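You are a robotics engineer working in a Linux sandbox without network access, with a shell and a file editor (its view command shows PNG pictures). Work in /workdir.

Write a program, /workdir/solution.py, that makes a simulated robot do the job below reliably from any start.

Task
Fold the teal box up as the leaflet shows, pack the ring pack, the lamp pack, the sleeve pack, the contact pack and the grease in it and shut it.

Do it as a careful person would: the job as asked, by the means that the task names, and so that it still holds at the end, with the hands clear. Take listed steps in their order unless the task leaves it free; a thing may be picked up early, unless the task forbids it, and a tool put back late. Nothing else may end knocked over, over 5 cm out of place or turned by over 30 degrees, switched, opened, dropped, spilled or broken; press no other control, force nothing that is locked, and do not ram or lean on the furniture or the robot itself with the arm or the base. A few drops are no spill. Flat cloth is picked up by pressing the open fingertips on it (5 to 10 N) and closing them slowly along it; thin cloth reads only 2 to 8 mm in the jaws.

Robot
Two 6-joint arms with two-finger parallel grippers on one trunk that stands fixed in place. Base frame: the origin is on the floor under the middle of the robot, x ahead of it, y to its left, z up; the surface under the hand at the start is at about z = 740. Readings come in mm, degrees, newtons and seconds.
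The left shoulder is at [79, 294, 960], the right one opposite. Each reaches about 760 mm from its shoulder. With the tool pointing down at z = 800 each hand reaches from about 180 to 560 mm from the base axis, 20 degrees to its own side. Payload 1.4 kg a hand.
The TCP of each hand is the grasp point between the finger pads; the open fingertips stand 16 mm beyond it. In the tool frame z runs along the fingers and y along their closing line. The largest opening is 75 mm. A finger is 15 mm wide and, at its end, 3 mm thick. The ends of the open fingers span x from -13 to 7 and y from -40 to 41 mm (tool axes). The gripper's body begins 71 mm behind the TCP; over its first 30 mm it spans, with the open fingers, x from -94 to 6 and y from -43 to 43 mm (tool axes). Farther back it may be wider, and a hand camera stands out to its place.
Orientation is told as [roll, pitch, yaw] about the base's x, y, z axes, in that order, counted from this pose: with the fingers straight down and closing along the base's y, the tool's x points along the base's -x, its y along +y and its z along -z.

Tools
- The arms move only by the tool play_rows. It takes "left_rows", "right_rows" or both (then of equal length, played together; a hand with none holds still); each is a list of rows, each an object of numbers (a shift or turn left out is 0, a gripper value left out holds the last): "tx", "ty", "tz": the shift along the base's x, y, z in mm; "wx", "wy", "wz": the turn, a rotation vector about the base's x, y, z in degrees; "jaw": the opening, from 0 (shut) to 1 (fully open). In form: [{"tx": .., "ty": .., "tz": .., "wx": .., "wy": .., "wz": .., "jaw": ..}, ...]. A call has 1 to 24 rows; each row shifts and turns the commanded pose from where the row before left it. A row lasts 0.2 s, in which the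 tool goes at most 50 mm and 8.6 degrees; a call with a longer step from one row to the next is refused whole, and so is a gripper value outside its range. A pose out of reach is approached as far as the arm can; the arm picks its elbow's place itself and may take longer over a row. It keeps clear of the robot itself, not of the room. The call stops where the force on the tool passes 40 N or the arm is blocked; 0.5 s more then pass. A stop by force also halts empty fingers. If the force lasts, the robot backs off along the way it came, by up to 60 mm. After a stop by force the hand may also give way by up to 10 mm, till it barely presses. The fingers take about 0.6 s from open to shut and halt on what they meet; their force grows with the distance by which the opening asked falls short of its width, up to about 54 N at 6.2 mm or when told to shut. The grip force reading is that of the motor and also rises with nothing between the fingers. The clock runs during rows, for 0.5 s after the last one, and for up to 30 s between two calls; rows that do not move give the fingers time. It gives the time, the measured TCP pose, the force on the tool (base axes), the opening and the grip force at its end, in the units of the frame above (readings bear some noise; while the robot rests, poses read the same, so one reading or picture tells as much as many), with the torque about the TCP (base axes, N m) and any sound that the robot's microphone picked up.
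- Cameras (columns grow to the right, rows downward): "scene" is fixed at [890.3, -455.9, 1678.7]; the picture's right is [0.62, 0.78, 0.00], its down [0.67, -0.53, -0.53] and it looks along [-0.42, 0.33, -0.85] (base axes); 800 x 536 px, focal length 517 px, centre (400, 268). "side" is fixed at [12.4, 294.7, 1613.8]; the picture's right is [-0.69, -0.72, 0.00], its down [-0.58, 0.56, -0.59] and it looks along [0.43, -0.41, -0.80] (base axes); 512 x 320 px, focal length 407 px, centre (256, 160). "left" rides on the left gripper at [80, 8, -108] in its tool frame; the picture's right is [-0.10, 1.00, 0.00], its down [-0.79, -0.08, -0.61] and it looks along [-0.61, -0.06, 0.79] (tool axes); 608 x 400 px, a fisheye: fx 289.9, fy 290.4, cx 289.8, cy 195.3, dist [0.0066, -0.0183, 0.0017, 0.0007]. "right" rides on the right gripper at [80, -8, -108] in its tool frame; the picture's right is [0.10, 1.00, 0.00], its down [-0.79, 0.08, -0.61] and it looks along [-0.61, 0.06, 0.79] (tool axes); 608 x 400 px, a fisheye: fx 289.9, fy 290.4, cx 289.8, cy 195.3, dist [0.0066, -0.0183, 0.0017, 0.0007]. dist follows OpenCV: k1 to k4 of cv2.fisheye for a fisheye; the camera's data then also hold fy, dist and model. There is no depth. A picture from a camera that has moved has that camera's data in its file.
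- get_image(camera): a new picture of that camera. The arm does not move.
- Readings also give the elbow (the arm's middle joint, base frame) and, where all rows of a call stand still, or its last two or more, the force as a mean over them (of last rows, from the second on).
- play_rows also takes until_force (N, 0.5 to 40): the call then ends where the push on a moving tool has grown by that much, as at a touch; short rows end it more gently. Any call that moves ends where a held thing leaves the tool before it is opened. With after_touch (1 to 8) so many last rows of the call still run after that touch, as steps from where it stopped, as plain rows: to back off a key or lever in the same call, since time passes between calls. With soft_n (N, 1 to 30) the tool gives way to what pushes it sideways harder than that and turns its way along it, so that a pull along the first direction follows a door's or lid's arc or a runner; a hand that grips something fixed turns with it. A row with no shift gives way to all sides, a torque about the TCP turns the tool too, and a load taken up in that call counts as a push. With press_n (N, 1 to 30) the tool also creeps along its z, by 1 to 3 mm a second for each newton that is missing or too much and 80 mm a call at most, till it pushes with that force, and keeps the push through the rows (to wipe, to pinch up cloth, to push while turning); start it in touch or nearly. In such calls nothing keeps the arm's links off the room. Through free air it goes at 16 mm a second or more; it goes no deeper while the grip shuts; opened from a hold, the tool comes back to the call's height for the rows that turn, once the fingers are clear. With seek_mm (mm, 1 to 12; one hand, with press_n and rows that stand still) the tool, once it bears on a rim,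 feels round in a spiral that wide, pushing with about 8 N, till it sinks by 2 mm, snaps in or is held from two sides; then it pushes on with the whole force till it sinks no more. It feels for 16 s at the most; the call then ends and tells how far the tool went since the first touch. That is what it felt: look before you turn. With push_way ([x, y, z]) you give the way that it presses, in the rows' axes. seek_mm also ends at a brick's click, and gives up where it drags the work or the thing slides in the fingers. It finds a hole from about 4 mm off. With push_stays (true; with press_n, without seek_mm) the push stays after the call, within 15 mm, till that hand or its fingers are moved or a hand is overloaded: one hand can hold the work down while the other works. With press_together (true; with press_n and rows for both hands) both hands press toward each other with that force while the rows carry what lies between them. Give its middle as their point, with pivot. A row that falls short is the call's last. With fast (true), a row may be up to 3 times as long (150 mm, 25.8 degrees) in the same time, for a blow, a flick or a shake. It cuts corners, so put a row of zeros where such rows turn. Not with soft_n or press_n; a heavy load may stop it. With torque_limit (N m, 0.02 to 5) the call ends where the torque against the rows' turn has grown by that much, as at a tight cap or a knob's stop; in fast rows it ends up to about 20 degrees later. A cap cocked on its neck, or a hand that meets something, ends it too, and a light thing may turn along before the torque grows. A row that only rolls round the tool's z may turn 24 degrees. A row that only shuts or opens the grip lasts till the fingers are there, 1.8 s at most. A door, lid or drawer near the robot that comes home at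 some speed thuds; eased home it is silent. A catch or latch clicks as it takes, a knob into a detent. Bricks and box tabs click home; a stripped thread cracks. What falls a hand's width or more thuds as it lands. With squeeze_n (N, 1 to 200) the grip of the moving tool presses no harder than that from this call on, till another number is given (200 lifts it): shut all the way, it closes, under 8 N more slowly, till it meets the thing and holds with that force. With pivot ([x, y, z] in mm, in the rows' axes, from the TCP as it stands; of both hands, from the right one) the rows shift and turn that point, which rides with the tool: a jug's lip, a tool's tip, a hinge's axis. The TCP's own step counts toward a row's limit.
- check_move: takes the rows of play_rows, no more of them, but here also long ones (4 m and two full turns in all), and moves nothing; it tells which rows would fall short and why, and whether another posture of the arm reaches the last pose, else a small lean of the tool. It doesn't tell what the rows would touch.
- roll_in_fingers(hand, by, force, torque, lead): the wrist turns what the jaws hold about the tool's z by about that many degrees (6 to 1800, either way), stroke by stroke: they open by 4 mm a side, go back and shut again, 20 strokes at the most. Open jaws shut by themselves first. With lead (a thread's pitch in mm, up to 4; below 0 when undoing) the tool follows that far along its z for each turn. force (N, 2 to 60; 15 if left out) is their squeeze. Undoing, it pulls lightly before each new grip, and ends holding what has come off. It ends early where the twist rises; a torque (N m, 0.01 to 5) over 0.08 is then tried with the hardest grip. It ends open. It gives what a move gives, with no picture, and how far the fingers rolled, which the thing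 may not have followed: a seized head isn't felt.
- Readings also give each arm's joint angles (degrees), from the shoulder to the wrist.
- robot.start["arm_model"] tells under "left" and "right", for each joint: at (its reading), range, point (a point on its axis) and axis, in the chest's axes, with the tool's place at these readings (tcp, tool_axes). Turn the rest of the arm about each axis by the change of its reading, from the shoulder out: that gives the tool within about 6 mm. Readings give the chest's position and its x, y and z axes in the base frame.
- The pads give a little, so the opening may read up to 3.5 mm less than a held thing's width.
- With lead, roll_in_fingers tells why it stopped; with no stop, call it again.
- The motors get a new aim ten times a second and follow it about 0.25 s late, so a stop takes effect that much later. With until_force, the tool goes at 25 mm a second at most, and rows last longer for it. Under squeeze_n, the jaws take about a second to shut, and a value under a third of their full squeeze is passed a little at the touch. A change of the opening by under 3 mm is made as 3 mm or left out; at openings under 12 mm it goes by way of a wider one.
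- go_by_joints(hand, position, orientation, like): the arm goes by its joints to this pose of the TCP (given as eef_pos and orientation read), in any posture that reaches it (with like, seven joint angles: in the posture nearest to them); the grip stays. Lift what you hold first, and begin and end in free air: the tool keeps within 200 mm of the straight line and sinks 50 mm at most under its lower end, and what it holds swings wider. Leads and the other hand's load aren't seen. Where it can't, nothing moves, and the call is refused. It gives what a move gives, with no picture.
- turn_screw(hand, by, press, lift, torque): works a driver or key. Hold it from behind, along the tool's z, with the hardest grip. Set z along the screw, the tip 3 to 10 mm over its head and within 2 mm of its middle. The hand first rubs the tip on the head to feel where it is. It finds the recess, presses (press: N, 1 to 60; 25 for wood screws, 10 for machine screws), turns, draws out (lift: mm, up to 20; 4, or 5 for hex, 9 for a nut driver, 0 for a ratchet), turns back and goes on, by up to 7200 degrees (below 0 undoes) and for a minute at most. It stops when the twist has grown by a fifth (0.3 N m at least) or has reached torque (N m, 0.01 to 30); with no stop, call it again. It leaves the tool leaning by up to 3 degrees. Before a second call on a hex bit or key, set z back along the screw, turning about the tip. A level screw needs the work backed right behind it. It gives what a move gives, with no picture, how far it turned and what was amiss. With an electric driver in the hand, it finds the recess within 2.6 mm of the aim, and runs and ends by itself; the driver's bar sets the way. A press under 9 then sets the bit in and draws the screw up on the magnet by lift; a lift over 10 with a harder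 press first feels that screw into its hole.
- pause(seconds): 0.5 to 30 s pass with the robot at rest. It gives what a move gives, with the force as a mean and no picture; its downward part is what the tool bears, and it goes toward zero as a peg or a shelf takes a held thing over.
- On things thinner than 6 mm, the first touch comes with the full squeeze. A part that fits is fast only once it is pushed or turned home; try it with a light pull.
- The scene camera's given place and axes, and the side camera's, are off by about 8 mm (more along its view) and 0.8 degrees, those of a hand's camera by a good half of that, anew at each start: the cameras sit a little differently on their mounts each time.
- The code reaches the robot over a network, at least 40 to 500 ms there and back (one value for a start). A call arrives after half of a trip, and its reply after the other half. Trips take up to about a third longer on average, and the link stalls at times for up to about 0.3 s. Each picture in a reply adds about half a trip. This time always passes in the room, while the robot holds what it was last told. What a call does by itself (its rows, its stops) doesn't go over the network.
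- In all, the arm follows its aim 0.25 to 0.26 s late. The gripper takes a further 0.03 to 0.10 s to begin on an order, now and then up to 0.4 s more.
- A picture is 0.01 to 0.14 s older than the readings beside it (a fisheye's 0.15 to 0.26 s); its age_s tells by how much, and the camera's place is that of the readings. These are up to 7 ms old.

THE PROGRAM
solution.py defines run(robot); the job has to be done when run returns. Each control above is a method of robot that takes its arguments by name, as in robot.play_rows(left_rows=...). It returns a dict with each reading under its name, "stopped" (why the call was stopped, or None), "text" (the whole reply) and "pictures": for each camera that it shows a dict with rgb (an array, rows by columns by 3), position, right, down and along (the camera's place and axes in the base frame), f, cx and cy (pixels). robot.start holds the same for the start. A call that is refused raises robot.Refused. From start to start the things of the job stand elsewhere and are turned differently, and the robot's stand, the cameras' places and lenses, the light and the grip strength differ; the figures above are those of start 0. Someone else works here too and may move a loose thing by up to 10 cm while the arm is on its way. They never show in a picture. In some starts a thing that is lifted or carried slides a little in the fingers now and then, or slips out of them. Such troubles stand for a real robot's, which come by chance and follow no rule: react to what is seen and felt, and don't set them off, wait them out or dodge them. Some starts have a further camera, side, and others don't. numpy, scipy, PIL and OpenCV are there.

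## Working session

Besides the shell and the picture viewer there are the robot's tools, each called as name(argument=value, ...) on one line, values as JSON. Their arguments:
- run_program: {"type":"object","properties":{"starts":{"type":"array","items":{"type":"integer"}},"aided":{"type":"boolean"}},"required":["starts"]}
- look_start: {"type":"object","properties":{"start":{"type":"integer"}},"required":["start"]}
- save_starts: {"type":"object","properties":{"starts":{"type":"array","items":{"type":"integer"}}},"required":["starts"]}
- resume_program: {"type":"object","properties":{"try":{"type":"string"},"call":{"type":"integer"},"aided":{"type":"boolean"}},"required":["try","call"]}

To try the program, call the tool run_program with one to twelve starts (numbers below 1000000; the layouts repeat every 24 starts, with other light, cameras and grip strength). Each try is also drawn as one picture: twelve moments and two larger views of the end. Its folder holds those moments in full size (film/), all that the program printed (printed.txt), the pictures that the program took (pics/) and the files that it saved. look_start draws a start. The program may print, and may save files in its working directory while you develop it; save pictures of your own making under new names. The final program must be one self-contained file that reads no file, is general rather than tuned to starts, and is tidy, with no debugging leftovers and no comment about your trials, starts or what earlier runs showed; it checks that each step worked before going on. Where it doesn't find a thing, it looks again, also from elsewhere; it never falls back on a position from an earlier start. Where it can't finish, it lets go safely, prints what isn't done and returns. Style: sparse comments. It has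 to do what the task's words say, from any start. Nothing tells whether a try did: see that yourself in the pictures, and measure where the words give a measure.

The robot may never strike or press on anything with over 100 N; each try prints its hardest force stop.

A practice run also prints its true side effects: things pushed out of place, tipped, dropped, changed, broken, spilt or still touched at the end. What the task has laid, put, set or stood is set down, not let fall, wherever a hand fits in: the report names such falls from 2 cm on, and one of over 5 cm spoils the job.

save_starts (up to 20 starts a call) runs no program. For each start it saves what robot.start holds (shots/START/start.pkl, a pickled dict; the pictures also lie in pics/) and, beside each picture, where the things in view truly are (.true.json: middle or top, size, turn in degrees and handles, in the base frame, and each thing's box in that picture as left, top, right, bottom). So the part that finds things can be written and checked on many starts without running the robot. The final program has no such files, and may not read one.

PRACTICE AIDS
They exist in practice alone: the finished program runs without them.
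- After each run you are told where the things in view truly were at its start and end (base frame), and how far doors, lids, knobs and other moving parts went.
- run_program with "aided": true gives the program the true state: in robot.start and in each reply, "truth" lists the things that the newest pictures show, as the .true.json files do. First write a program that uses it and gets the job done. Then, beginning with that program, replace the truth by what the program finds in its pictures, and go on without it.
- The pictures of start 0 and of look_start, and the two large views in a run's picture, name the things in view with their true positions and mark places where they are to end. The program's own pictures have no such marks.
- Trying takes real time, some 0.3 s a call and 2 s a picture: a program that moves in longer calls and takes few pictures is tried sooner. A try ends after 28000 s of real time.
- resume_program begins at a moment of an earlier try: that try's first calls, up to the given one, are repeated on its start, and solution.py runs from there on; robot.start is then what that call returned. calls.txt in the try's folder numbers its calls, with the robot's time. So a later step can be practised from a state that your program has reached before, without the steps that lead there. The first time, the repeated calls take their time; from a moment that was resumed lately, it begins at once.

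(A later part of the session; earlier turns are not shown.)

run_program(starts=[480,481,482,492,484], aided=true)

```text
start 480: the program ran to its end; ended at 561 s after 282 calls; force stops 0; side effects: none; picture: runs/091_start480/film.png
truly, at the start (base frame, mm): teal box middle [464.0, -137.0, 741.0], turned -149.0 degrees; ring pack middle [296.0, 226.0, 750.0], turned 136.0 degrees; teal box inside top [465.0, -139.0, 743.0], turned -149.0 degrees; lamp pack middle [571.0, 108.0, 751.0], turned -140.0 degrees; sleeve pack middle [414.0, 221.0, 750.0], turned -38.0 degrees; contact pack middle [291.0, 35.0, 749.0], turned 37.0 degrees; grease middle [317.0, 124.0, 750.0], turned 35.0 degrees; teal box right front ear middle [297.0, -107.0, 741.0], turned to -0.0 degrees (shut 90.0, open 0.0); teal box front wall middle [406.0, -40.0, 741.0], turned to -0.0 degrees (shut 90.0, open 0.0); teal box wall top middle [391.0, -15.0, 741.0], turned to -0.0 degrees (shut 90.0, open 0.0); teal box inner wall middle [376.0, 10.0, 741.0], turned to -0.0 degrees (shut 90.0, open 0.0); teal box right side middle [355.0, -204.0, 741.0], turned to 0.0 degrees (shut 90.0, open 0.0); teal box left front ear middle [516.0, 25.0, 741.0], turned to -0.0 degrees (shut 90.0, open 0.0); teal box right back ear middle [413.0, -300.0, 741.0], turned to 0.0 degrees (shut 90.0, open 0.0); teal box back wall middle [523.0, -234.0, 741.0], turned to -0.0 degrees (shut 90.0, open 0.0); green patch plug middle [369.0, 333.0, 745.0], turned -78.0 degrees
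truly, at the end (base frame, mm): teal box middle [439.0, -37.0, 741.0], turned -173.0 degrees; ring pack middle [296.0, 226.0, 750.0], turned 136.0 degrees; teal box inside top [440.0, -39.0, 743.0], turned -173.0 degrees; lamp pack middle [571.0, 108.0, 751.0], turned -140.0 degrees; sleeve pack middle [414.0, 221.0, 750.0], turned -38.0 degrees; contact pack middle [355.0, 170.0, 749.0], turned -25.0 degrees; grease middle [485.0, 172.0, 751.0], turned 138.0 degrees; teal box right side middle [338.0, -50.0, 768.0], turned to 88.7 degrees (shut 90.0, open 0.0); teal box right back ear middle [378.0, -127.0, 769.0], turned to 94.0 degrees (shut 90.0, open 0.0); teal box right front ear middle [356.0, 36.0, 769.0], turned to 89.6 degrees (shut 90.0, open 0.0); teal box wall top middle [429.0, 46.0, 795.0], turned to 79.1 degrees (shut 90.0, open 0.0); teal box inner wall middle [429.0, 42.0, 770.0], turned to 100.0 degrees (shut 90.0, open 0.0); teal box front wall middle [428.0, 49.0, 768.0], turned to 89.6 degrees (shut 90.0, open 0.0); teal box back wall middle [454.0, -149.0, 741.0], turned to -0.0 degrees (shut 90.0, open 0.0); teal box left back ear middle [522.0, -108.0, 769.0], turned to 93.5 degrees (shut 90.0, open 0.0); teal box right lid wing middle [375.0, -272.0, 763.0], turned to 98.2 degrees (shut 90.0, open 0.0)
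truly, parts that move: teal box right front ear turns from 90 (shut) to 0 (open) degrees: -0 at the start, -23.2 to 139.6 on the way, 89.6 at the end; teal box front wall turns from 90 (shut) to 0 (open) degrees: -0 at the start, -0.2 to 90.5 on the way, 89.6 at the end; teal box wall top turns from 90 (shut) to 0 (open) degrees: -0 at the start, -0.2 to 98.1 on the way, 79.1 at the end; teal box inner wall turns from 90 (shut) to 0 (open) degrees: -0 at the start, -0 to 110.1 on the way, 100 at the end; teal box right side turns from 90 (shut) to 0 (open) degrees: 0 at the start, -0.1 to 146.2 on the way, 88.7 at the end; teal box left front ear turns from 90 (shut) to 0 (open) degrees: -0 at the start, -2.5 to 118.7 on the way, 89.6 at the end; teal box right back ear turns from 90 (shut) to 0 (open) degrees: 0 at the start, -21.8 to 172 on the way, 94 at the end; teal box back wall turns from 90 (shut) to 0 (open) degrees: -0 at the start, -6.6 to 3.6 on the way, -0 at the end

start 481: the program ran to its end; ended at 530 s after 281 calls; force stops 0; side effects: none; picture: runs/091_start481/film.png
truly, at the start (base frame, mm): teal box middle [492.0, -326.0, 741.0], turned -158.0 degrees; ring pack middle [490.0, 82.0, 750.0], turned -93.0 degrees; teal box inside top [493.0, -327.0, 743.0], turned -158.0 degrees; lamp pack middle [319.0, -60.0, 751.0], turned 20.0 degrees; sleeve pack middle [294.0, -198.0, 750.0], turned 125.0 degrees; contact pack middle [575.0, -65.0, 749.0], turned 103.0 degrees; grease middle [383.0, 18.0, 750.0], turned 76.0 degrees; teal box right front ear middle [331.0, -271.0, 741.0], turned to -0.0 degrees (shut 90.0, open 0.0); blue patch plug middle [351.0, 425.0, 746.0], turned -78.0 degrees; blue patch lead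 middle [255.0, 347.0, 743.0]; purple patch plug middle [341.0, 470.0, 746.0], turned -78.0 degrees; blue patch plug middle [374.0, 314.0, 746.0], turned -78.0 degrees; teal box front wall middle [449.0, -221.0, 741.0], turned to -0.0 degrees (shut 90.0, open 0.0); teal box wall top middle [438.0, -194.0, 741.0], turned to -0.0 degrees (shut 90.0, open 0.0); teal box right side middle [374.0, -375.0, 741.0], turned to 0.0 degrees (shut 90.0, open 0.0); teal box inner wall middle [426.0, -166.0, 741.0], turned to -0.0 degrees (shut 90.0, open 0.0)
truly, at the end (base frame, mm): teal box middle [454.0, -41.0, 742.0], turned 141.0 degrees; ring pack middle [323.0, 198.0, 750.0], turned 161.0 degrees; teal box inside top [453.0, -42.0, 743.0], turned 141.0 degrees; lamp pack middle [318.0, 361.0, 751.0], turned 15.0 degrees; sleeve pack middle [570.0, 83.0, 750.0], turned 157.0 degrees; contact pack middle [415.0, 212.0, 749.0], turned 166.0 degrees; grease middle [252.0, 85.0, 751.0], turned 112.0 degrees; teal box left lid wing middle [400.0, -285.0, 759.0], turned to 42.7 degrees (shut 90.0, open 0.0); teal box lid middle [315.0, -213.0, 745.0], turned to 2.8 degrees (shut 90.0, open 0.0); teal box lid flap middle [259.0, -282.0, 769.0], turned to 67.2 degrees (shut 90.0, open 0.0); teal box left back ear middle [452.0, -166.0, 769.0], turned to 58.8 degrees (shut 90.0, open 0.0); teal box back wall middle [383.0, -129.0, 742.0], turned to -0.6 degrees (shut 90.0, open 0.0); blue patch lead middle [255.0, 347.0, 743.0]; green patch lead middle [287.0, 190.0, 743.0]; teal box right lid wing middle [225.0, -144.0, 758.0], turned to 39.1 degrees (shut 90.0, open 0.0); teal box left side middle [533.0, -105.0, 768.0], turned to 89.0 degrees (shut 90.0, open 0.0)
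truly, parts that move: teal box right front ear turns from 90 (shut) to 0 (open) degrees: -0 at the start, -29.1 to 134.7 on the way, 89.6 at the end; teal box front wall turns from 90 (shut) to 0 (open) degrees: -0 at the start, -0.4 to 90.5 on the way, 89.5 at the end; teal box wall top turns from 90 (shut) to 0 (open) degrees: -0 at the start, -0.1 to 96.1 on the way, 81.6 at the end; teal box right side turns from 90 (shut) to 0 (open) degrees: 0 at the start, 0 to 148.6 on the way, 89.6 at the end; teal box inner wall turns from 90 (shut) to 0 (open) degrees: -0 at the start, -0 to 109.3 on the way, 97.6 at the end; teal box right back ear turns from 90 (shut) to 0 (open) degrees: 0 at the start, -28.4 to 128.8 on the way, 66.9 at the end; teal box back wall turns from 90 (shut) to 0 (open) degrees: -0 at the start, -2.8 to 3.6 on the way, -0.6 at the end; teal box right lid wing turns from 90 (shut) to 0 (open) degrees: 0 at the start, 0 to 80.8 on the way, 39.1 at the end

start 482: the program ran to its end; ended at 733 s after 396 calls; force stops 0; side effects: none; picture: runs/091_start482/film.png
truly, at the start (base frame, mm): teal box middle [539.0, -172.0, 741.0], turned 171.0 degrees; ring pack middle [562.0, 236.0, 750.0], turned 49.0 degrees; teal box inside top [539.0, -174.0, 743.0], turned 171.0 degrees; lamp pack middle [428.0, 112.0, 751.0], turned -44.0 degrees; sleeve pack middle [427.0, 240.0, 750.0], turned -106.0 degrees; contact pack middle [286.0, 232.0, 749.0], turned 74.0 degrees; grease middle [324.0, 144.0, 750.0], turned -110.0 degrees; teal box right front ear middle [431.0, -40.0, 741.0], turned to -0.0 degrees (shut 90.0, open 0.0); teal box right side middle [413.0, -151.0, 741.0], turned to 0.0 degrees (shut 90.0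, open 0.0); green patch plug middle [405.0, 369.0, 745.0], turned -78.0 degrees; green patch lead middle [287.0, 403.0, 743.0]; teal box right back ear middle [395.0, -263.0, 741.0], turned to 0.0 degrees (shut 90.0, open 0.0); green patch plug middle [382.0, 480.0, 745.0], turned -78.0 degrees; teal box front wall middle [557.0, -60.0, 741.0], turned to -0.0 degrees (shut 90.0, open 0.0); teal box wall top middle [562.0, -31.0, 741.0], turned to -0.0 degrees (shut 90.0, open 0.0); teal box inner wall middle [567.0, -2.0, 741.0], turned to -0.0 degrees (shut 90.0, open 0.0)
truly, at the end (base frame, mm): teal box middle [446.0, -20.0, 742.0], turned -157.0 degrees; ring pack middle [562.0, 236.0, 750.0], turned 49.0 degrees; teal box inside top [447.0, -22.0, 743.0], turned -157.0 degrees; lamp pack middle [508.0, 125.0, 751.0], turned -22.0 degrees; sleeve pack middle [427.0, 240.0, 750.0], turned -106.0 degrees; contact pack middle [286.0, 232.0, 749.0], turned 74.0 degrees; grease middle [347.0, 170.0, 751.0], turned -14.0 degrees; green patch plug middle [405.0, 369.0, 745.0], turned -78.0 degrees; green patch lead middle [287.0, 403.0, 743.0]; teal box right lid wing middle [427.0, -272.0, 750.0], turned to 23.6 degrees (shut 90.0, open 0.0); green patch plug middle [382.0, 480.0, 745.0], turned -78.0 degrees; teal box wall top middle [413.0, 57.0, 795.0], turned to 79.8 degrees (shut 90.0, open 0.0); blue patch plug middle [374.0, 526.0, 746.0], turned -78.0 degrees; teal box front wall middle [412.0, 60.0, 768.0], turned to 89.6 degrees (shut 90.0, open 0.0); teal box inner wall middle [415.0, 53.0, 770.0], turned to 99.3 degrees (shut 90.0, open 0.0); teal box right front ear middle [346.0, 28.0, 769.0], turned to 89.6 degrees (shut 90.0, open 0.0)
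truly, parts that move: teal box right front ear turns from 90 (shut) to 0 (open) degrees: -0 at the start, -22.3 to 138.3 on the way, 89.6 at the end; teal box right side turns from 90 (shut) to 0 (open) degrees: 0 at the start, -0.1 to 145.9 on the way, 88.8 at the end; teal box right back ear turns from 90 (shut) to 0 (open) degrees: 0 at the start, -20.8 to 172 on the way, 93.4 at the end; teal box front wall turns from 90 (shut) to 0 (open) degrees: -0 at the start, -0.4 to 90.5 on the way, 89.6 at the end; teal box wall top turns from 90 (shut) to 0 (open) degrees: -0 at the start, -0.2 to 97.1 on the way, 79.8 at the end; teal box inner wall turns from 90 (shut) to 0 (open) degrees: -0 at the start, -0.4 to 110 on the way, 99.3 at the end; teal box right lid wing turns from 90 (shut) to 0 (open) degrees: 0 at the start, 0 to 67.4 on the way, 23.6 at the end; teal box back wall turns from 90 (shut) to 0 (open) degrees: -0 at the start, -6.5 to 3.7 on the way, -0 at the end

start 492: the program ran to its end; ended at 495 s after 238 calls; force stops 0; side effects: none; picture: runs/091_start492/film.png
truly, at the start (base frame, mm): teal box middle [509.0, -169.0, 741.0], turned -177.0 degrees; ring pack middle [564.0, 109.0, 750.0], turned -139.0 degrees; teal box inside top [509.0, -171.0, 743.0], turned -177.0 degrees; lamp pack middle [689.0, 244.0, 751.0], turned 37.0 degrees; sleeve pack middle [465.0, 229.0, 750.0], turned 2.0 degrees; contact pack middle [306.0, 65.0, 749.0], turned 174.0 degrees; grease middle [407.0, 95.0, 750.0], turned -74.0 degrees; blue patch plug middle [374.0, 526.0, 746.0], turned -78.0 degrees; blue patch lead middle [255.0, 559.0, 743.0]; green patch plug middle [382.0, 480.0, 745.0], turned -78.0 degrees; blue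 patch plug middle [351.0, 637.0, 746.0], turned -78.0 degrees; teal box right front ear middle [376.0, -62.0, 741.0], turned to -0.0 degrees (shut 90.0, open 0.0); teal box right side middle [381.0, -174.0, 741.0], turned to 0.0 degrees (shut 90.0, open 0.0); purple patch plug middle [341.0, 682.0, 746.0], turned -78.0 degrees; green patch lead middle [287.0, 403.0, 743.0]; green patch plug middle [405.0, 369.0, 745.0], turned -78.0 degrees
truly, at the end (base frame, mm): teal box middle [469.0, -39.0, 742.0], turned 139.0 degrees; ring pack middle [564.0, 109.0, 750.0], turned -139.0 degrees; teal box inside top [468.0, -41.0, 743.0], turned 139.0 degrees; lamp pack middle [689.0, 244.0, 751.0], turned 37.0 degrees; sleeve pack middle [465.0, 229.0, 750.0], turned 2.0 degrees; contact pack middle [294.0, 128.0, 749.0], turned 143.0 degrees; grease middle [388.0, 174.0, 751.0], turned 25.0 degrees; teal box left lid wing middle [407.0, -283.0, 754.0], turned to 36.5 degrees (shut 90.0, open 0.0); teal box lid middle [323.0, -206.0, 742.0], turned to 0.2 degrees (shut 90.0, open 0.0); teal box lid flap middle [264.0, -274.0, 762.0], turned to 67.6 degrees (shut 90.0, open 0.0); teal box left back ear middle [462.0, -166.0, 768.0], turned to 55.8 degrees (shut 90.0, open 0.0); teal box back wall middle [394.0, -125.0, 742.0], turned to -0.2 degrees (shut 90.0, open 0.0); green patch plug middle [405.0, 369.0, 745.0], turned -78.0 degrees; green patch lead middle [287.0, 403.0, 743.0]; teal box right lid wing middle [238.0, -136.0, 758.0], turned to 50.6 degrees (shut 90.0, open 0.0); teal box left side middle [545.0, -106.0, 768.0], turned to 89.5 degrees (shut 90.0, open 0.0)
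truly, parts that move: teal box right front ear turns from 90 (shut) to 0 (open) degrees: -0 at the start, -26.8 to 138.3 on the way, 89.6 at the end; teal box right side turns from 90 (shut) to 0 (open) degrees: 0 at the start, -0.1 to 147.4 on the way, 89.9 at the end; teal box right back ear turns from 90 (shut) to 0 (open) degrees: 0 at the start, -25.8 to 125.8 on the way, 65.9 at the end; teal box right lid wing turns from 90 (shut) to 0 (open) degrees: 0 at the start, 0 to 101.6 on the way, 50.6 at the end; teal box back wall turns from 90 (shut) to 0 (open) degrees: -0 at the start, -2.6 to 3.7 on the way, -0.2 at the end; teal box lid turns from 90 (shut) to 0 (open) degrees: 0 at the start, -3.5 to 19.1 on the way, 0.2 at the end; teal box inner wall turns from 90 (shut) to 0 (open) degrees: -0 at the start, -0 to 109.7 on the way, 90.5 at the end; teal box wall top turns from 90 (shut) to 0 (open) degrees: -0 at the start, -0.1 to 97.1 on the way, 88.7 at the end

start 484: the program ran to its end; ended at 740 s after 380 calls; force stops 0; side effects: none; picture: runs/091_start484/film.png
truly, at the start (base frame, mm): teal box middle [544.0, -224.0, 741.0], turned 170.0 degrees; ring pack middle [470.0, 199.0, 750.0], turned -7.0 degrees; teal box inside top [544.0, -225.0, 743.0], turned 170.0 degrees; lamp pack middle [321.0, 186.0, 751.0], turned -155.0 degrees; sleeve pack middle [352.0, 17.0, 750.0], turned -120.0 degrees; contact pack middle [481.0, 57.0, 749.0], turned 139.0 degrees; grease middle [588.0, 247.0, 750.0], turned 46.0 degrees; blue patch lead middle [290.0, 524.0, 743.0]; teal box right front ear middle [438.0, -90.0, 741.0], turned to -0.0 degrees (shut 90.0, open 0.0); green patch lead middle [323.0, 367.0, 743.0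]; teal box right side middle [418.0, -201.0, 741.0], turned to 0.0 degrees (shut 90.0, open 0.0); blue patch plug middle [410.0, 490.0, 746.0], turned -78.0 degrees; green patch plug middle [417.0, 445.0, 745.0], turned -78.0 degrees; blue patch plug middle [387.0, 602.0, 746.0], turned -78.0 degrees; teal box right back ear middle [398.0, -312.0, 741.0], turned to 0.0 degrees (shut 90.0, open 0.0); purple patch plug middle [376.0, 647.0, 746.0], turned -78.0 degrees
truly, at the end (base frame, mm): teal box middle [442.0, -27.0, 742.0], turned -165.0 degrees; ring pack middle [470.0, 199.0, 750.0], turned -7.0 degrees; teal box inside top [443.0, -29.0, 743.0], turned -165.0 degrees; lamp pack middle [321.0, 186.0, 751.0], turned -155.0 degrees; sleeve pack middle [381.0, 255.0, 750.0], turned 171.0 degrees; contact pack middle [533.0, 125.0, 749.0], turned 159.0 degrees; grease middle [588.0, 247.0, 750.0], turned 46.0 degrees; green patch lead middle [323.0, 367.0, 743.0]; green patch plug middle [440.0, 333.0, 745.0], turned -78.0 degrees; teal box right lid wing middle [393.0, -271.0, 764.0], turned to 55.2 degrees (shut 90.0, open 0.0); green patch plug middle [417.0, 445.0, 745.0], turned -78.0 degrees; blue patch plug middle [410.0, 490.0, 746.0], turned -78.0 degrees; teal box lid flap middle [520.0, -327.0, 774.0], turned to 66.9 degrees (shut 90.0, open 0.0); teal box wall top middle [421.0, 54.0, 795.0], turned to 83.6 degrees (shut 90.0, open 0.0); blue patch lead middle [290.0, 524.0, 743.0]; teal box front wall middle [421.0, 57.0, 768.0], turned to 89.5 degrees (shut 90.0, open 0.0)
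truly, parts that move: teal box right front ear turns from 90 (shut) to 0 (open) degrees: -0 at the start, -25.1 to 138.9 on the way, 89.6 at the end; teal box right side turns from 90 (shut) to 0 (open) degrees: 0 at the start, -0.2 to 146.9 on the way, 89 at the end; teal box right back ear turns from 90 (shut) to 0 (open) degrees: 0 at the start, -23.9 to 172 on the way, 93.7 at the end; teal box right lid wing turns from 90 (shut) to 0 (open) degrees: 0 at the start, 0 to 94.9 on the way, 55.2 at the end; teal box back wall turns from 90 (shut) to 0 (open) degrees: -0 at the start, -2.6 to 3.7 on the way, -0 at the end; teal box lid turns from 90 (shut) to 0 (open) degrees: 0 at the start, 0 to 19.3 on the way, 0 at the end; teal box lid flap turns from 90 (shut) to 0 (open) degrees: 0 at the start, 0 to 133.1 on the way, 66.9 at the end; teal box left back ear turns from 90 (shut) to 0 (open) degrees: 0 at the start, -2.7 to 172 on the way, 93.3 at the end
```

```bash
cd /workdir; python3 dev/build.py final; for s in 480 481 482 492 484; do echo "#### $s"; awk '/^== 11/{p=1} p' runs/091_start$s/out.txt | grep -E "^==|Rw|Lw|Not done|wing|HALT|STOP|Trace|Error" | cut -c1-170 | head -60; done
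```

```text
#### 480
== 11 bending the near wing after #183 real 23
#195 bend t=394 r[79 231 143] e[0 -1 1] F[2 0 0] o2/54 | 434,-123,194 t21 z787 T=80 Rw=37 Lid=7
#196 bend t=396 l[36 -88 40] e[2 -4 0] F[1 -6 2] o9/54 r[97 240 38] e[-3 0 8] F[6 -5 6] o2/54 | 420,-127,193 t10 z760 T=81 Rw=95 Lid=1
#197 bend t=400 r[146 240 52] e[-1 1 -3] F[-3 2 -4] o30/0 | 421,-126,194 t10 z760 Rw=46 Lid=4
== 12 bending the flap after #201 real 25
== 13 bending the far wing after #214 real 27
#221 bend t=440 r[-50 241 161] e[-4 1 2] F[-3 0 4] o2/54 | 430,-27,142 t41 z810 Lid=0 Lw=42
#222 bend t=442 l[28 -86 32] e[-2 1 3] F[9 3 0] o9/54 r[-90 234 70] e[1 0 0] F[0 0 1] o2/54 | 456,-43,141 t6 z758 Lid=1 Lw=101
#223 bend t=446 ['right hand out of reach, approached as far as the arm can: row 14 (row 14: joint 4 at its end (1 is at the sho'] r[-128 231 101] e[3 1 -4] F[10 5 0] o30
bending the far wing: a pose was out of reach
== 14 creasing the back ears after #237 real 30
== 15 creasing the wings after #253 real 33
#261 lay t=519 r[-122 234 34] e[-10 -1 2] F[-6 -1 0] o0/40 | Lw=75
#262 lay t=521 r[-90 236 31] e[-8 1 -1] F[-6 1 0] o0/40 | Lw=115
#263 lay t=522 r[-82 235 31] e[-8 0 -1] F[-8 1 -2] o0/40 | 439,-39,186 Lid=3 Lw=122
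#264 lay t=523 r[-78 237 25] e[-11 2 2] F[-2 -1 4] o0/40 | Lid=0 Lw=125
#265 lay t=524 r[-76 235 24] e[-15 0 2] F[-6 0 1] o0/40 | Lw=129
#266 lay t=525 r[-72 236 25] e[-15 1 2] F[-7 1 0] o0/40 | Lw=134
#267 lay t=530 r[-62 235 7] e[3 0 -1] F[1 1 9] o0/41 | Lw=172
#268 lay t=532 r[-131 235 96] e[1 0 -5] F[3 -1 -1] o0/41 | Lw=98
#272 lay t=542 r[124 235 28] e[12 0 -4] F[5 1 0] o0/40 | Rw=55
#273 lay t=544 r[94 235 30] e[12 0 -2] F[7 0 1] o0/41 | 439,-38,186 Rw=92
#274 lay t=545 r[89 234 28] e[19 -1 -4] F[7 0 2] o0/41 | 439,-38,187 Rw=101
#275 lay t=546 r[83 234 27] e[21 -1 -4] F[7 1 3] o0/40 | 439,-37,187 Rw=106
#276 lay t=547 r[69 234 18] e[20 -1 -4] F[11 -1 4] o0/40 | Rw=146
#277 lay t=552 r[67 236 7] e[7 1 0] F[0 0 11] o0/41 | Rw=172
#278 lay t=555 r[135 237 98] e[3 2 -3] F[2 -2 -2] o0/41 | Rw=98
HALTED
#### 481
== 11 bending the near wing after #223 real 26
#235 bend t=455 r[78 229 146] e[0 -3 4] F[2 0 -1] o2/56 | 437,-119,196 t21 z788 I=99 Rw=35 Lid=6
#236 bend t=457 l[33 -85 41] e[-1 -6 1] F[0 -4 0] o9/56 r[102 239 38] e[-3 -1 9] F[5 -1 3] o2/56 | 424,-125,195 t9 z759 I=98 Rw=81 Lid=1
#237 bend t=460 r[151 239 49] e[-1 0 1] F[-2 1 -5] o30/0 | 425,-125,195 t10 z759 Rw=39
== 12 bending the flap after #241 real 28
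== 13 bending the far wing after #254 real 30
#261 bend t=501 r[-47 242 163] e[-1 2 5] F[-2 0 3] o2/56 | 430,-26,141 t42 z810 Lid=0 Lw=41
#262 bend t=503 l[26 -86 33] e[0 -3 4] F[11 2 1] o9/56 r[-94 236 73] e[2 1 3] F[0 0 1] o2/56 | 455,-42,140 t7 z758 Lw=87
#263 bend t=506 ['right hand out of reach, approached as far as the arm can: row 9 (row 9: joint 4 at its end (1 is at the shoul'] r[-110 236 67] e[29 5 -32] F[2 1 -1] o2
bending the far wing: a pose was out of reach
#265 let_go t=509 l[38 -91 107] e[3 0 -3] F[3 1 -2] o75/0 | 454,-41,141 t8 z756 Lid=6 Lw=46
#267 let_go t=512 ['right hand out of reach, approached as far as the arm can: row 5 (row 5: joint 4 at its end (1 is at the shoul'] r[-108 235 70] e[22 -5 -40] F[1 1 0] 
Not done: bending the far wing (a pose was out of reach), and all that comes after it.
#### 482
== 11 bending the near wing after #190 real 23
#202 bend t=383 r[78 231 145] e[-1 0 3] F[3 -1 1] o2/50 | 438,-124,195 t21 z787 T=83 Rw=36 Lid=6
#203 bend t=385 l[27 -92 44] e[-7 -5 4] F[-3 1 2] o9/50 r[99 239 33] e[-10 0 6] F[1 0 3] o2/50 | 431,-123,195 t11 z761 Rw=67 Lid=0 Flap=1
#204 bend t=389 r[153 243 44] e[-4 4 3] F[-1 1 3] o30/0 | 429,-127,194 t11 z762 Rw=32
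== 12 bending the flap after #208 real 25
== 13 bending the far wing after #221 real 27
#225 bend t=423 l[62 -81 78] e[-5 3 5] F[-5 -1 -1] o9/50 | 437,-27,140 t45 z813 I=97 Lw=1
#228 bend t=428 r[-47 241 162] e[-1 1 3] F[-2 0 3] o2/50 | 436,-26,140 t43 z812 Lid=-2 Lw=39
#229 bend t=431 l[26 -87 32] e[-2 0 3] F[9 2 -1] o9/50 r[-89 231 71] e[-1 -3 2] F[-2 1 2] o2/50 | 461,-40,141 t8 z759 Lid=0 Lw=105
#230 bend t=434 r[-127 227 109] e[0 -3 1] F[0 0 0] o30/0 | 461,-39,141 t7 z758 Lid=1 Lw=52
bending the far wing: a pose was out of reach
== 14 creasing the back ears after #245 real 30
== 15 creasing the wings after #261 real 33
#269 lay t=506 r[-121 236 34] e[-9 1 2] F[-7 0 0] o0/39 | Lw=76
#270 lay t=508 r[-90 235 31] e[-8 0 0] F[-7 1 -1] o0/39 | Lid=1 Lw=116
#271 lay t=509 r[-82 235 31] e[-9 0 0] F[-5 1 -1] o0/38 | 442,-40,187 Lw=122
#272 lay t=510 r[-78 235 27] e[-11 0 4] F[-3 0 5] o0/39 | Lid=0 Lw=127
#273 lay t=511 r[-73 235 25] e[-12 0 3] F[-5 -1 2] o0/38 | Lw=137
#274 lay t=516 r[-65 234 7] e[2 -1 0] F[0 0 9] o0/38 | Lw=172
#275 lay t=519 r[-130 234 98] e[2 -1 -4] F[-7 0 -1] o0/39 | Lw=99
#279 lay t=528 r[132 236 25] e[20 1 -6] F[5 2 0] o0/39 | Rw=38
#280 lay t=530 r[98 240 30] e[16 5 -2] F[8 2 2] o0/39 | 444,-32,193 Rw=50
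#281 lay t=530 r[78 242 30] e[14 7 -2] F[8 0 4] o0/39 | 445,-26,197 Rw=51
#282 lay t=532 r[69 244 19] e[13 9 -3] F[9 2 4] o0/39 | 445,-21,201 Rw=34 la=508,120,751
#283 lay t=537 r[76 244 2] e[13 9 -6] F[2 0 6] o0/39 | Rw=24
#304 lay t=572 r[132 237 28] e[20 2 -4] F[6 1 1] o0/39 | Rw=38
#305 lay t=574 r[95 242 30] e[13 7 -2] F[5 2 2] o0/38 | 445,-29,196 Rw=44
#306 lay t=575 r[82 243 31] e[14 8 -1] F[10 0 2] o0/38 | 445,-26,198 Rw=46
#307 lay t=576 r[67 244 21] e[12 9 -2] F[9 1 4] o0/38 | 445,-19,203 Rw=31 la=508,123,751
#308 lay t=581 r[73 244 1] e[10 9 -6] F[1 2 7] o0/38 | Rw=24
#329 lay t=617 r[133 239 26] e[21 4 -6] F[6 2 0] o0/38 | 444,-38,189 Rw=36
#330 lay t=618 r[97 242 30] e[15 7 -1] F[9 1 2] o0/39 | 446,-29,195 Rw=46
#331 lay t=619 r[79 244 31] e[13 9 0] F[6 3 3] o0/38 | 446,-24,199 Rw=48
#332 lay t=620 r[67 245 21] e[12 10 -2] F[8 2 5] o0/38 | 446,-18,203 Rw=32 la=508,124,751
#333 lay t=625 r[75 240 1] e[11 5 -6] F[-1 1 5] o0/38 | Rw=24
#354 lay t=661 r[132 235 28] e[20 0 -3] F[4 1 0] o0/39 | Rw=38
#355 lay t=663 r[97 241 31] e[15 6 -1] F[4 1 1] o0/39 | 446,-28,195 Rw=45
#356 lay t=664 r[79 242 31] e[13 7 0] F[7 1 2] o0/39 | 446,-23,198 Rw=46
#357 lay t=665 r[69 244 21] e[14 9 -2] F[6 2 3] o0/39 | 446,-18,202 Rw=30
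#358 lay t=670 r[76 242 1] e[13 7 -6] F[2 1 6] o0/38 | Rw=24
#379 lay t=706 r[133 236 28] e[21 1 -3] F[6 1 1] o0/38 | Rw=36
#380 lay t=708 r[98 239 30] e[16 4 -1] F[8 1 2] o0/38 | 447,-30,195 RBe=93 Rw=43
#381 lay t=708 r[80 241 31] e[16 6 -1] F[9 2 2] o0/38 | 447,-25,199 Rw=44
#382 lay t=709 r[68 243 20] e[15 8 -2] F[7 2 3] o0/38 | 446,-20,203 Rw=30
#383 lay t=715 r[73 241 1] e[12 6 -6] F[0 0 6] o0/39 | Rw=24
Not done: creasing the wings (it failed every time), and all that comes after it.
#### 492
== 11 bending the near wing after #180 real 24
#192 bend t=412 r[78 231 144] e[0 -1 3] F[2 -1 0] o2/54 | 438,-119,195 t21 z787 Rw=37 Lid=5 I=92
#193 bend t=415 l[34 -86 41] e[0 -6 1] F[0 -3 1] o9/54 r[93 240 37] e[-4 1 7] F[6 -3 4] o2/54 | 425,-125,194 t10 z759 Rw=102 Lid=1
#194 bend t=419 r[141 240 56] e[-3 1 -2] F[-3 2 -4] o30/0 | 425,-126,194 t10 z759 Rw=51 Lid=3 I=91
== 12 bending the flap after #198 real 26
== 13 bending the far wing after #211 real 29
#218 bend t=463 r[-48 243 161] e[-2 3 2] F[-3 1 4] o2/54 | 434,-26,141 t44 z813 Lid=-4 Lw=39
#219 bend t=465 l[24 -87 35] e[-3 -2 6] F[11 2 1] o9/54 r[-99 239 68] e[3 4 -1] F[2 1 0] o2/54 | 460,-41,140 t7 z761 Lid=-3 I=91 T=90 Lw=75
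#220 bend t=468 ['right hand out of reach, approached as far as the arm can: row 9 (row 9: joint 4 at its end (1 is at the shoul'] r[-110 240 62] e[35 8 -32] F[1 1 0] o2/
bending the far wing: a pose was out of reach
#222 let_go t=471 l[37 -92 105] e[4 0 -5] F[0 1 -1] o75/0 | 462,-41,141 t9 z757 Lid=3 I=90 T=89 Lw=40
#223 let_go t=473 r[-109 235 62] e[0 -3 0] F[9 3 0] o2/54 | 469,-38,140 t10 z758 Lid=2 Lw=39
#224 let_go t=474 ['right hand out of reach, approached as far as the arm can: row 5 (row 5: joint 4 at its end (1 is at the shoul'] r[-109 231 63] e[23 -9 -47] F[-2 0 0]
Not done: bending the far wing (a pose was out of reach), and all that comes after it.
#### 484
== 11 bending the near wing after #186 real 23
#198 bend t=395 r[80 231 143] e[2 -1 1] F[2 1 0] o2/50 | 437,-120,194 t20 z787 Rw=36 Lid=7 T=87
#199 bend t=397 l[34 -87 36] e[0 -6 -4] F[1 -4 2] o9/50 r[99 239 37] e[-3 0 7] F[5 -1 5] o2/50 | 423,-124,193 t10 z760 Rw=88 Lid=1 T=88
#200 bend t=401 r[149 239 49] e[-1 0 -3] F[-2 2 -4] o30/0 | 423,-123,194 t10 z760 Rw=43
== 12 bending the flap after #204 real 25
== 13 bending the far wing after #217 real 27
#224 bend t=442 r[-45 247 161] e[1 7 2] F[-2 1 4] o2/50 | 430,-23,140 t43 z813 Lid=2 Lw=39
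#225 bend t=445 l[29 -87 27] e[0 1 -2] F[8 3 0] o9/50 r[-79 239 60] e[1 3 -3] F[-2 -2 3] o2/50 | 459,-44,142 t7 z757 Lid=1 Lw=135
#226 bend t=449 r[-106 232 109] e[4 2 -4] F[2 0 -3] o30/0 | 458,-41,141 t6 z755 Lid=3 Lw=69 T=87
#228 bend t=451 l[28 -87 25] e[0 -2 -1] F[-7 0 1] o9/50 | 459,-43,141 t1 z744 Lw=68 T=88
== 14 creasing the back ears after #230 real 29
== 15 creasing the wings after #241 real 31
#249 lay t=498 r[-115 233 32] e[-3 -2 0] F[-5 -1 0] o0/38 | Lw=87
#250 lay t=500 r[-88 233 30] e[-5 -2 -1] F[-5 -1 -1] o0/38 | Lid=5 Lw=121
#251 lay t=501 r[-84 232 32] e[-8 -3 0] F[-6 -1 -1] o0/38 | 441,-40,187 Lid=4 Lw=122
#252 lay t=502 r[-76 233 23] e[-8 -2 0] F[3 1 4] o0/38 | Lid=0 Lw=133
#253 lay t=503 r[-75 233 23] e[-11 -2 1] F[-10 0 0] o0/38 | Lw=136
#254 lay t=504 r[-70 233 23] e[-9 -2 0] F[-6 0 2] o0/38 | Lw=143
#255 lay t=509 r[-61 232 7] e[7 -3 -1] F[1 0 11] o0/38 | Lw=172
#256 lay t=512 r[-128 234 95] e[4 -1 -7] F[0 1 0] o0/38 | Lw=99
#260 lay t=521 r[127 234 26] e[15 -1 -6] F[6 0 1] o0/38 | Rw=50
#261 lay t=523 r[95 235 29] e[13 0 -2] F[6 0 1] o0/37 | 441,-39,188 Rw=92
#262 lay t=524 r[85 236 27] e[17 1 -5] F[8 0 2] o0/38 | 441,-37,190 Rw=93
#264 lay t=531 r[78 235 1] e[15 0 -6] F[2 1 9] o0/38 | Rw=89
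#265 lay t=533 r[136 236 96] e[4 1 -6] F[-1 0 -2] o0/38 | Rw=52
#285 lay t=568 r[122 237 27] e[10 2 -5] F[5 1 2] o0/38 | Rw=58 Lid=1
#286 lay t=570 r[93 235 26] e[11 0 -6] F[2 2 0] o0/38 | 439,-36,189 Rw=92 Lid=0
#287 lay t=571 r[86 235 25] e[16 0 -7] F[8 2 3] o0/38 | 439,-34,190 Rw=93
#289 lay t=573 r[67 236 16] e[15 1 -7] F[8 0 4] o0/38 | 440,-29,195 Rw=95
#290 lay t=578 r[76 234 1] e[14 -1 -6] F[1 1 9] o0/38 | Rw=90
#291 lay t=581 r[135 234 99] e[3 -1 -2] F[1 0 -3] o0/37 | Rw=54
#311 lay t=615 r[122 235 28] e[10 0 -4] F[3 0 4] o0/38 | Rw=58 Lid=2
#312 lay t=617 r[95 235 26] e[13 0 -6] F[7 0 1] o0/38 | 442,-36,189 Rw=92 Lid=0
#313 lay t=618 r[85 235 24] e[18 0 -8] F[5 1 2] o0/38 | 443,-33,191 Rw=93
#315 lay t=620 r[68 236 16] e[16 1 -7] F[7 2 4] o0/38 | 443,-28,195 Rw=94
#316 lay t=626 r[74 235 1] e[13 0 -6] F[2 1 9] o0/37 | Rw=92
#317 lay t=628 r[135 232 97] e[3 -3 -5] F[0 0 -2] o0/38 | Rw=55 LBe=93
#337 lay t=663 r[122 235 27] e[10 0 -4] F[4 1 0] o0/38 | Rw=58 Lid=2
#338 lay t=665 r[95 236 25] e[13 1 -6] F[8 -1 2] o0/38 | 444,-37,189 Rw=92 Lid=0
#339 lay t=666 r[86 235 24] e[18 0 -8] F[8 0 1] o0/38 | 445,-34,190 Rw=93
#341 lay t=668 r[66 236 15] e[15 1 -8] F[9 -1 1] o0/38 | 445,-29,195 Rw=95
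#342 lay t=673 r[74 235 1] e[11 0 -6] F[1 0 8] o0/38 | 445,-28,195 Rw=90
#343 lay t=676 r[133 233 97] e[1 -2 -4] F[-1 -1 -2] o0/38 | Rw=55
#363 lay t=710 r[121 235 27] e[9 0 -5] F[5 -1 0] o0/38 | Rw=59 Lid=1
#364 lay t=712 r[96 234 26] e[14 -1 -6] F[6 0 2] o0/38 | 442,-35,189 Rw=93 Lid=0
#366 lay t=714 r[70 236 15] e[16 1 -8] F[6 0 3] o0/37 | 442,-27,195 Rw=95
#368 lay t=722 r[133 234 96] e[1 -1 -6] F[0 -1 -2] o0/38 | Rw=55
Not done: creasing the wings (it failed every time), and all that comes after it.
```

```bash
cd /workdir && cat > dev/bendstat.py <<'EOF'
import glob,pickle,re
for f in sorted(glob.glob('/workdir/runs/0[6-9]*/states.pkl')):
    try:
        S=pickle.load(open(f,'rb')); t=open(f.replace('states.pkl','out.txt')).read()
        steps={m[2]:int(m[1]) for m in re.finditer(r'== (\d+) bending the (near wing|flap|far wing)',t)}
        if len(steps)<3: continue
        o=[]
        for n,k in steps.items(): o.append(round(pickle.loads(S[k+1])['angles'][n]))
        print(f[14:26],*o,end=' | ')
    except Exception as e: pass
EOF
python3 dev/bendstat.py; echo; sed -n '/#219 bend/,$p' runs/091_start492/out.txt | cut -c1-330
```

```text
072_start32/ 61 70 69 | 075_start10/ 67 68 69 | 075_start12/ 61 69 69 | 075_start14/ 66 71 69 | 075_start15/ 66 72 72 | 075_start2/s 61 69 70 | 075_start32/ 67 68 69 | 076_start0/s 71 68 70 | 076_start13/ 87 71 70 | 076_start16/ 72 70 70 | 076_start21/ 65 67 69 | 076_start5/s 67 68 70 | 076_start6/s 70 71 71 | 076_start7/s 73 72 72 | 077_start0/s 69 69 70 | 077_start11/ 66 70 71 | 077_start17/ 64 70 71 | 077_start20/ 73 69 70 | 077_start22/ 66 70 70 | 077_start23/ 66 70 71 | 077_start3/s 75 69 69 | 077_start4/s 87 71 70 | 077_start9/s 73 70 71 | 079_start241 67 71 71 | 079_start250 70 71 70 | 079_start254 65 70 71 | 079_start259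 67 69 70 | 079_start264 73 69 70 | 079_start267 73 70 70 | 079_start268 66 71 69 | 079_start270 74 71 72 | 079_start271 66 69 69 | 081_start241 68 69 71 | 081_start254 72 67 69 | 081_start255 65 71 71 | 081_start259 67 70 71 | 081_start298 69 71 70 | 081_start304 66 70 69 | 081_start305 65 69 70 | 081_start308 67 70 70 | 081_start309 67 70 71 | 082_start336 70 70 69 | 082_start338 66 69 70 | 082_start339 70 70 70 | 082_start341 88 69 70 | 082_start344 71 70 71 | 082_start345 87 68 69 | 082_start347 66 69 69 | 082_start348 72 69 70 | 082_start349 74 70 71 | 082_start354 66 70 70 | 082_start356 67 70 70 | 082_start359 65 70 70 | 083_start361 66 69 71 | 083_start364 72 69 70 | 083_start366 74 70 71 | 083_start367 73 70 71 | 083_start370 74 70 70 | 083_start374 67 67 69 | 083_start375 88 70 70 | 083_start376 67 68 68 | 083_start377 66 68 70 | 083_start379 66 69 72 | 083_start381 66 68 69 | 083_start382 66 69 69 | 084_start344 65 70 70 | 084_start345 70 67 69 | 084_start370 66 71 70 | 084_start379 73 70 72 | 084_start385 66 69 70 | 084_start387 66 69 69 | 084_start388 70 71 69 | 084_start390 66 71 71 | 084_start396 65 70 70 | 084_start399 66 71 71 | 084_start402 66 68 69 | 084_start407 75 67 70 | 090_start433 66 68 70 | 090_start438 66 70 71 | 090_start444 52 70 70 | 090_start446 66 70 69 | 090_start447 66 72 70 | 090_start448 65 69 70 | 090_start449 66 71 70 | 090_start451 66 70 69 | 090_start452 72 71 71 | 090_start453 66 69 69 | 090_start454 71 69 71 | 090_start475 66 70 71 | 091_start480 52 69 54 | 091_start482 38 70 54 | 091_start484 47 69 71 | 
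#219 bend t=465 l[24 -87 35] e[-3 -2 6] F[11 2 1] o9/54 r[-99 239 68] e[3 4 -1] F[2 1 0] o2/54 | 460,-41,140 t7 z761 Lid=-3 I=91 T=90 Lw=75
#220 bend t=468 ['right hand out of reach, approached as far as the arm can: row 9 (row 9: joint 4 at its end (1 is at the shoul'] r[-110 240 62] e[35 8 -32] F[1 1 0] o2/54 | 460,-41,140 t7 z760 Lid=-2 Lw=51
bending the far wing: a pose was out of reach
#221 let_go t=469 l[23 -87 33] e[-1 -1 -3] F[-3 -1 0] o9/54 | 460,-42,140 t7 z758 
#222 let_go t=471 l[37 -92 105] e[4 0 -5] F[0 1 -1] o75/0 | 462,-41,141 t9 z757 Lid=3 I=90 T=89 Lw=40
#223 let_go t=473 r[-109 235 62] e[0 -3 0] F[9 3 0] o2/54 | 469,-38,140 t10 z758 Lid=2 Lw=39
#224 let_go t=474 ['right hand out of reach, approached as far as the arm can: row 5 (row 5: joint 4 at its end (1 is at the shoul'] r[-109 231 63] e[23 -9 -47] F[-2 0 0] o75/0 | 469,-39,139 Lid=0 Lw=36
#225 park t=477 l[312 -195 190] e[0 -4 0] F[-5 -3 2] o75/0 | B=0
#226 restate t=478 | 
#227 rise t=479 ['right hand out of reach, approached as far as the arm can: row 2 (row 2: joint 4 at its end (1 is at the shoul'] r[-107 232 64] e[2 1 -46] F[1 1 -1] o75/0 | 
#228 look t=481 l[72 -19 176] e[1 2 1] F[3 0 0] o75/0 | 
 fit left ok 256/0 e[-3.1 -1.3 -0.3] RBe:12/66 T:77/89
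#230 park t=484 l[324 -167 189] e[-3 -2 -1] F[-5 -3 1] o75/0 | 
#231 rise t=485 ['right hand out of reach, approached as far as the arm can: row 2 (row 2: joint 4 at its end (1 is at the shoul'] r[-114 235 70] e[0 0 -40] F[-6 -4 -2] o75/0 | 
#232 let_go t=487 l[323 -167 189] e[-1 0 1] F[0 1 -1] o75/0 | 
#233 let_go t=488 l[322 -168 190] e[-1 -1 1] F[2 0 0] o75/0 | 
#234 let_go t=489 r[-114 235 69] e[0 0 0] F[-2 -1 -1] o75/0 | 
#235 let_go t=491 ['right hand out of reach, approached as far as the arm can: row 5 (row 5: joint 4 at its end (1 is at the shoul'] r[-114 236 70] e[23 -5 -40] F[0 1 -2] o75/0 | 
#236 park t=492 l[325 -167 190] e[-2 -1 0] F[2 2 -1] o75/0 | 
#237 restate t=493 | 
#238 rise t=494 ['right hand out of reach, approached as far as the arm can: row 2 (row 2: joint 4 at its end (1 is at the shoul'] r[-114 236 76] e[0 0 -34] F[-3 -2 0] o75/0 | 
Not done: bending the far wing (a pose was out of reach), and all that comes after it.
```

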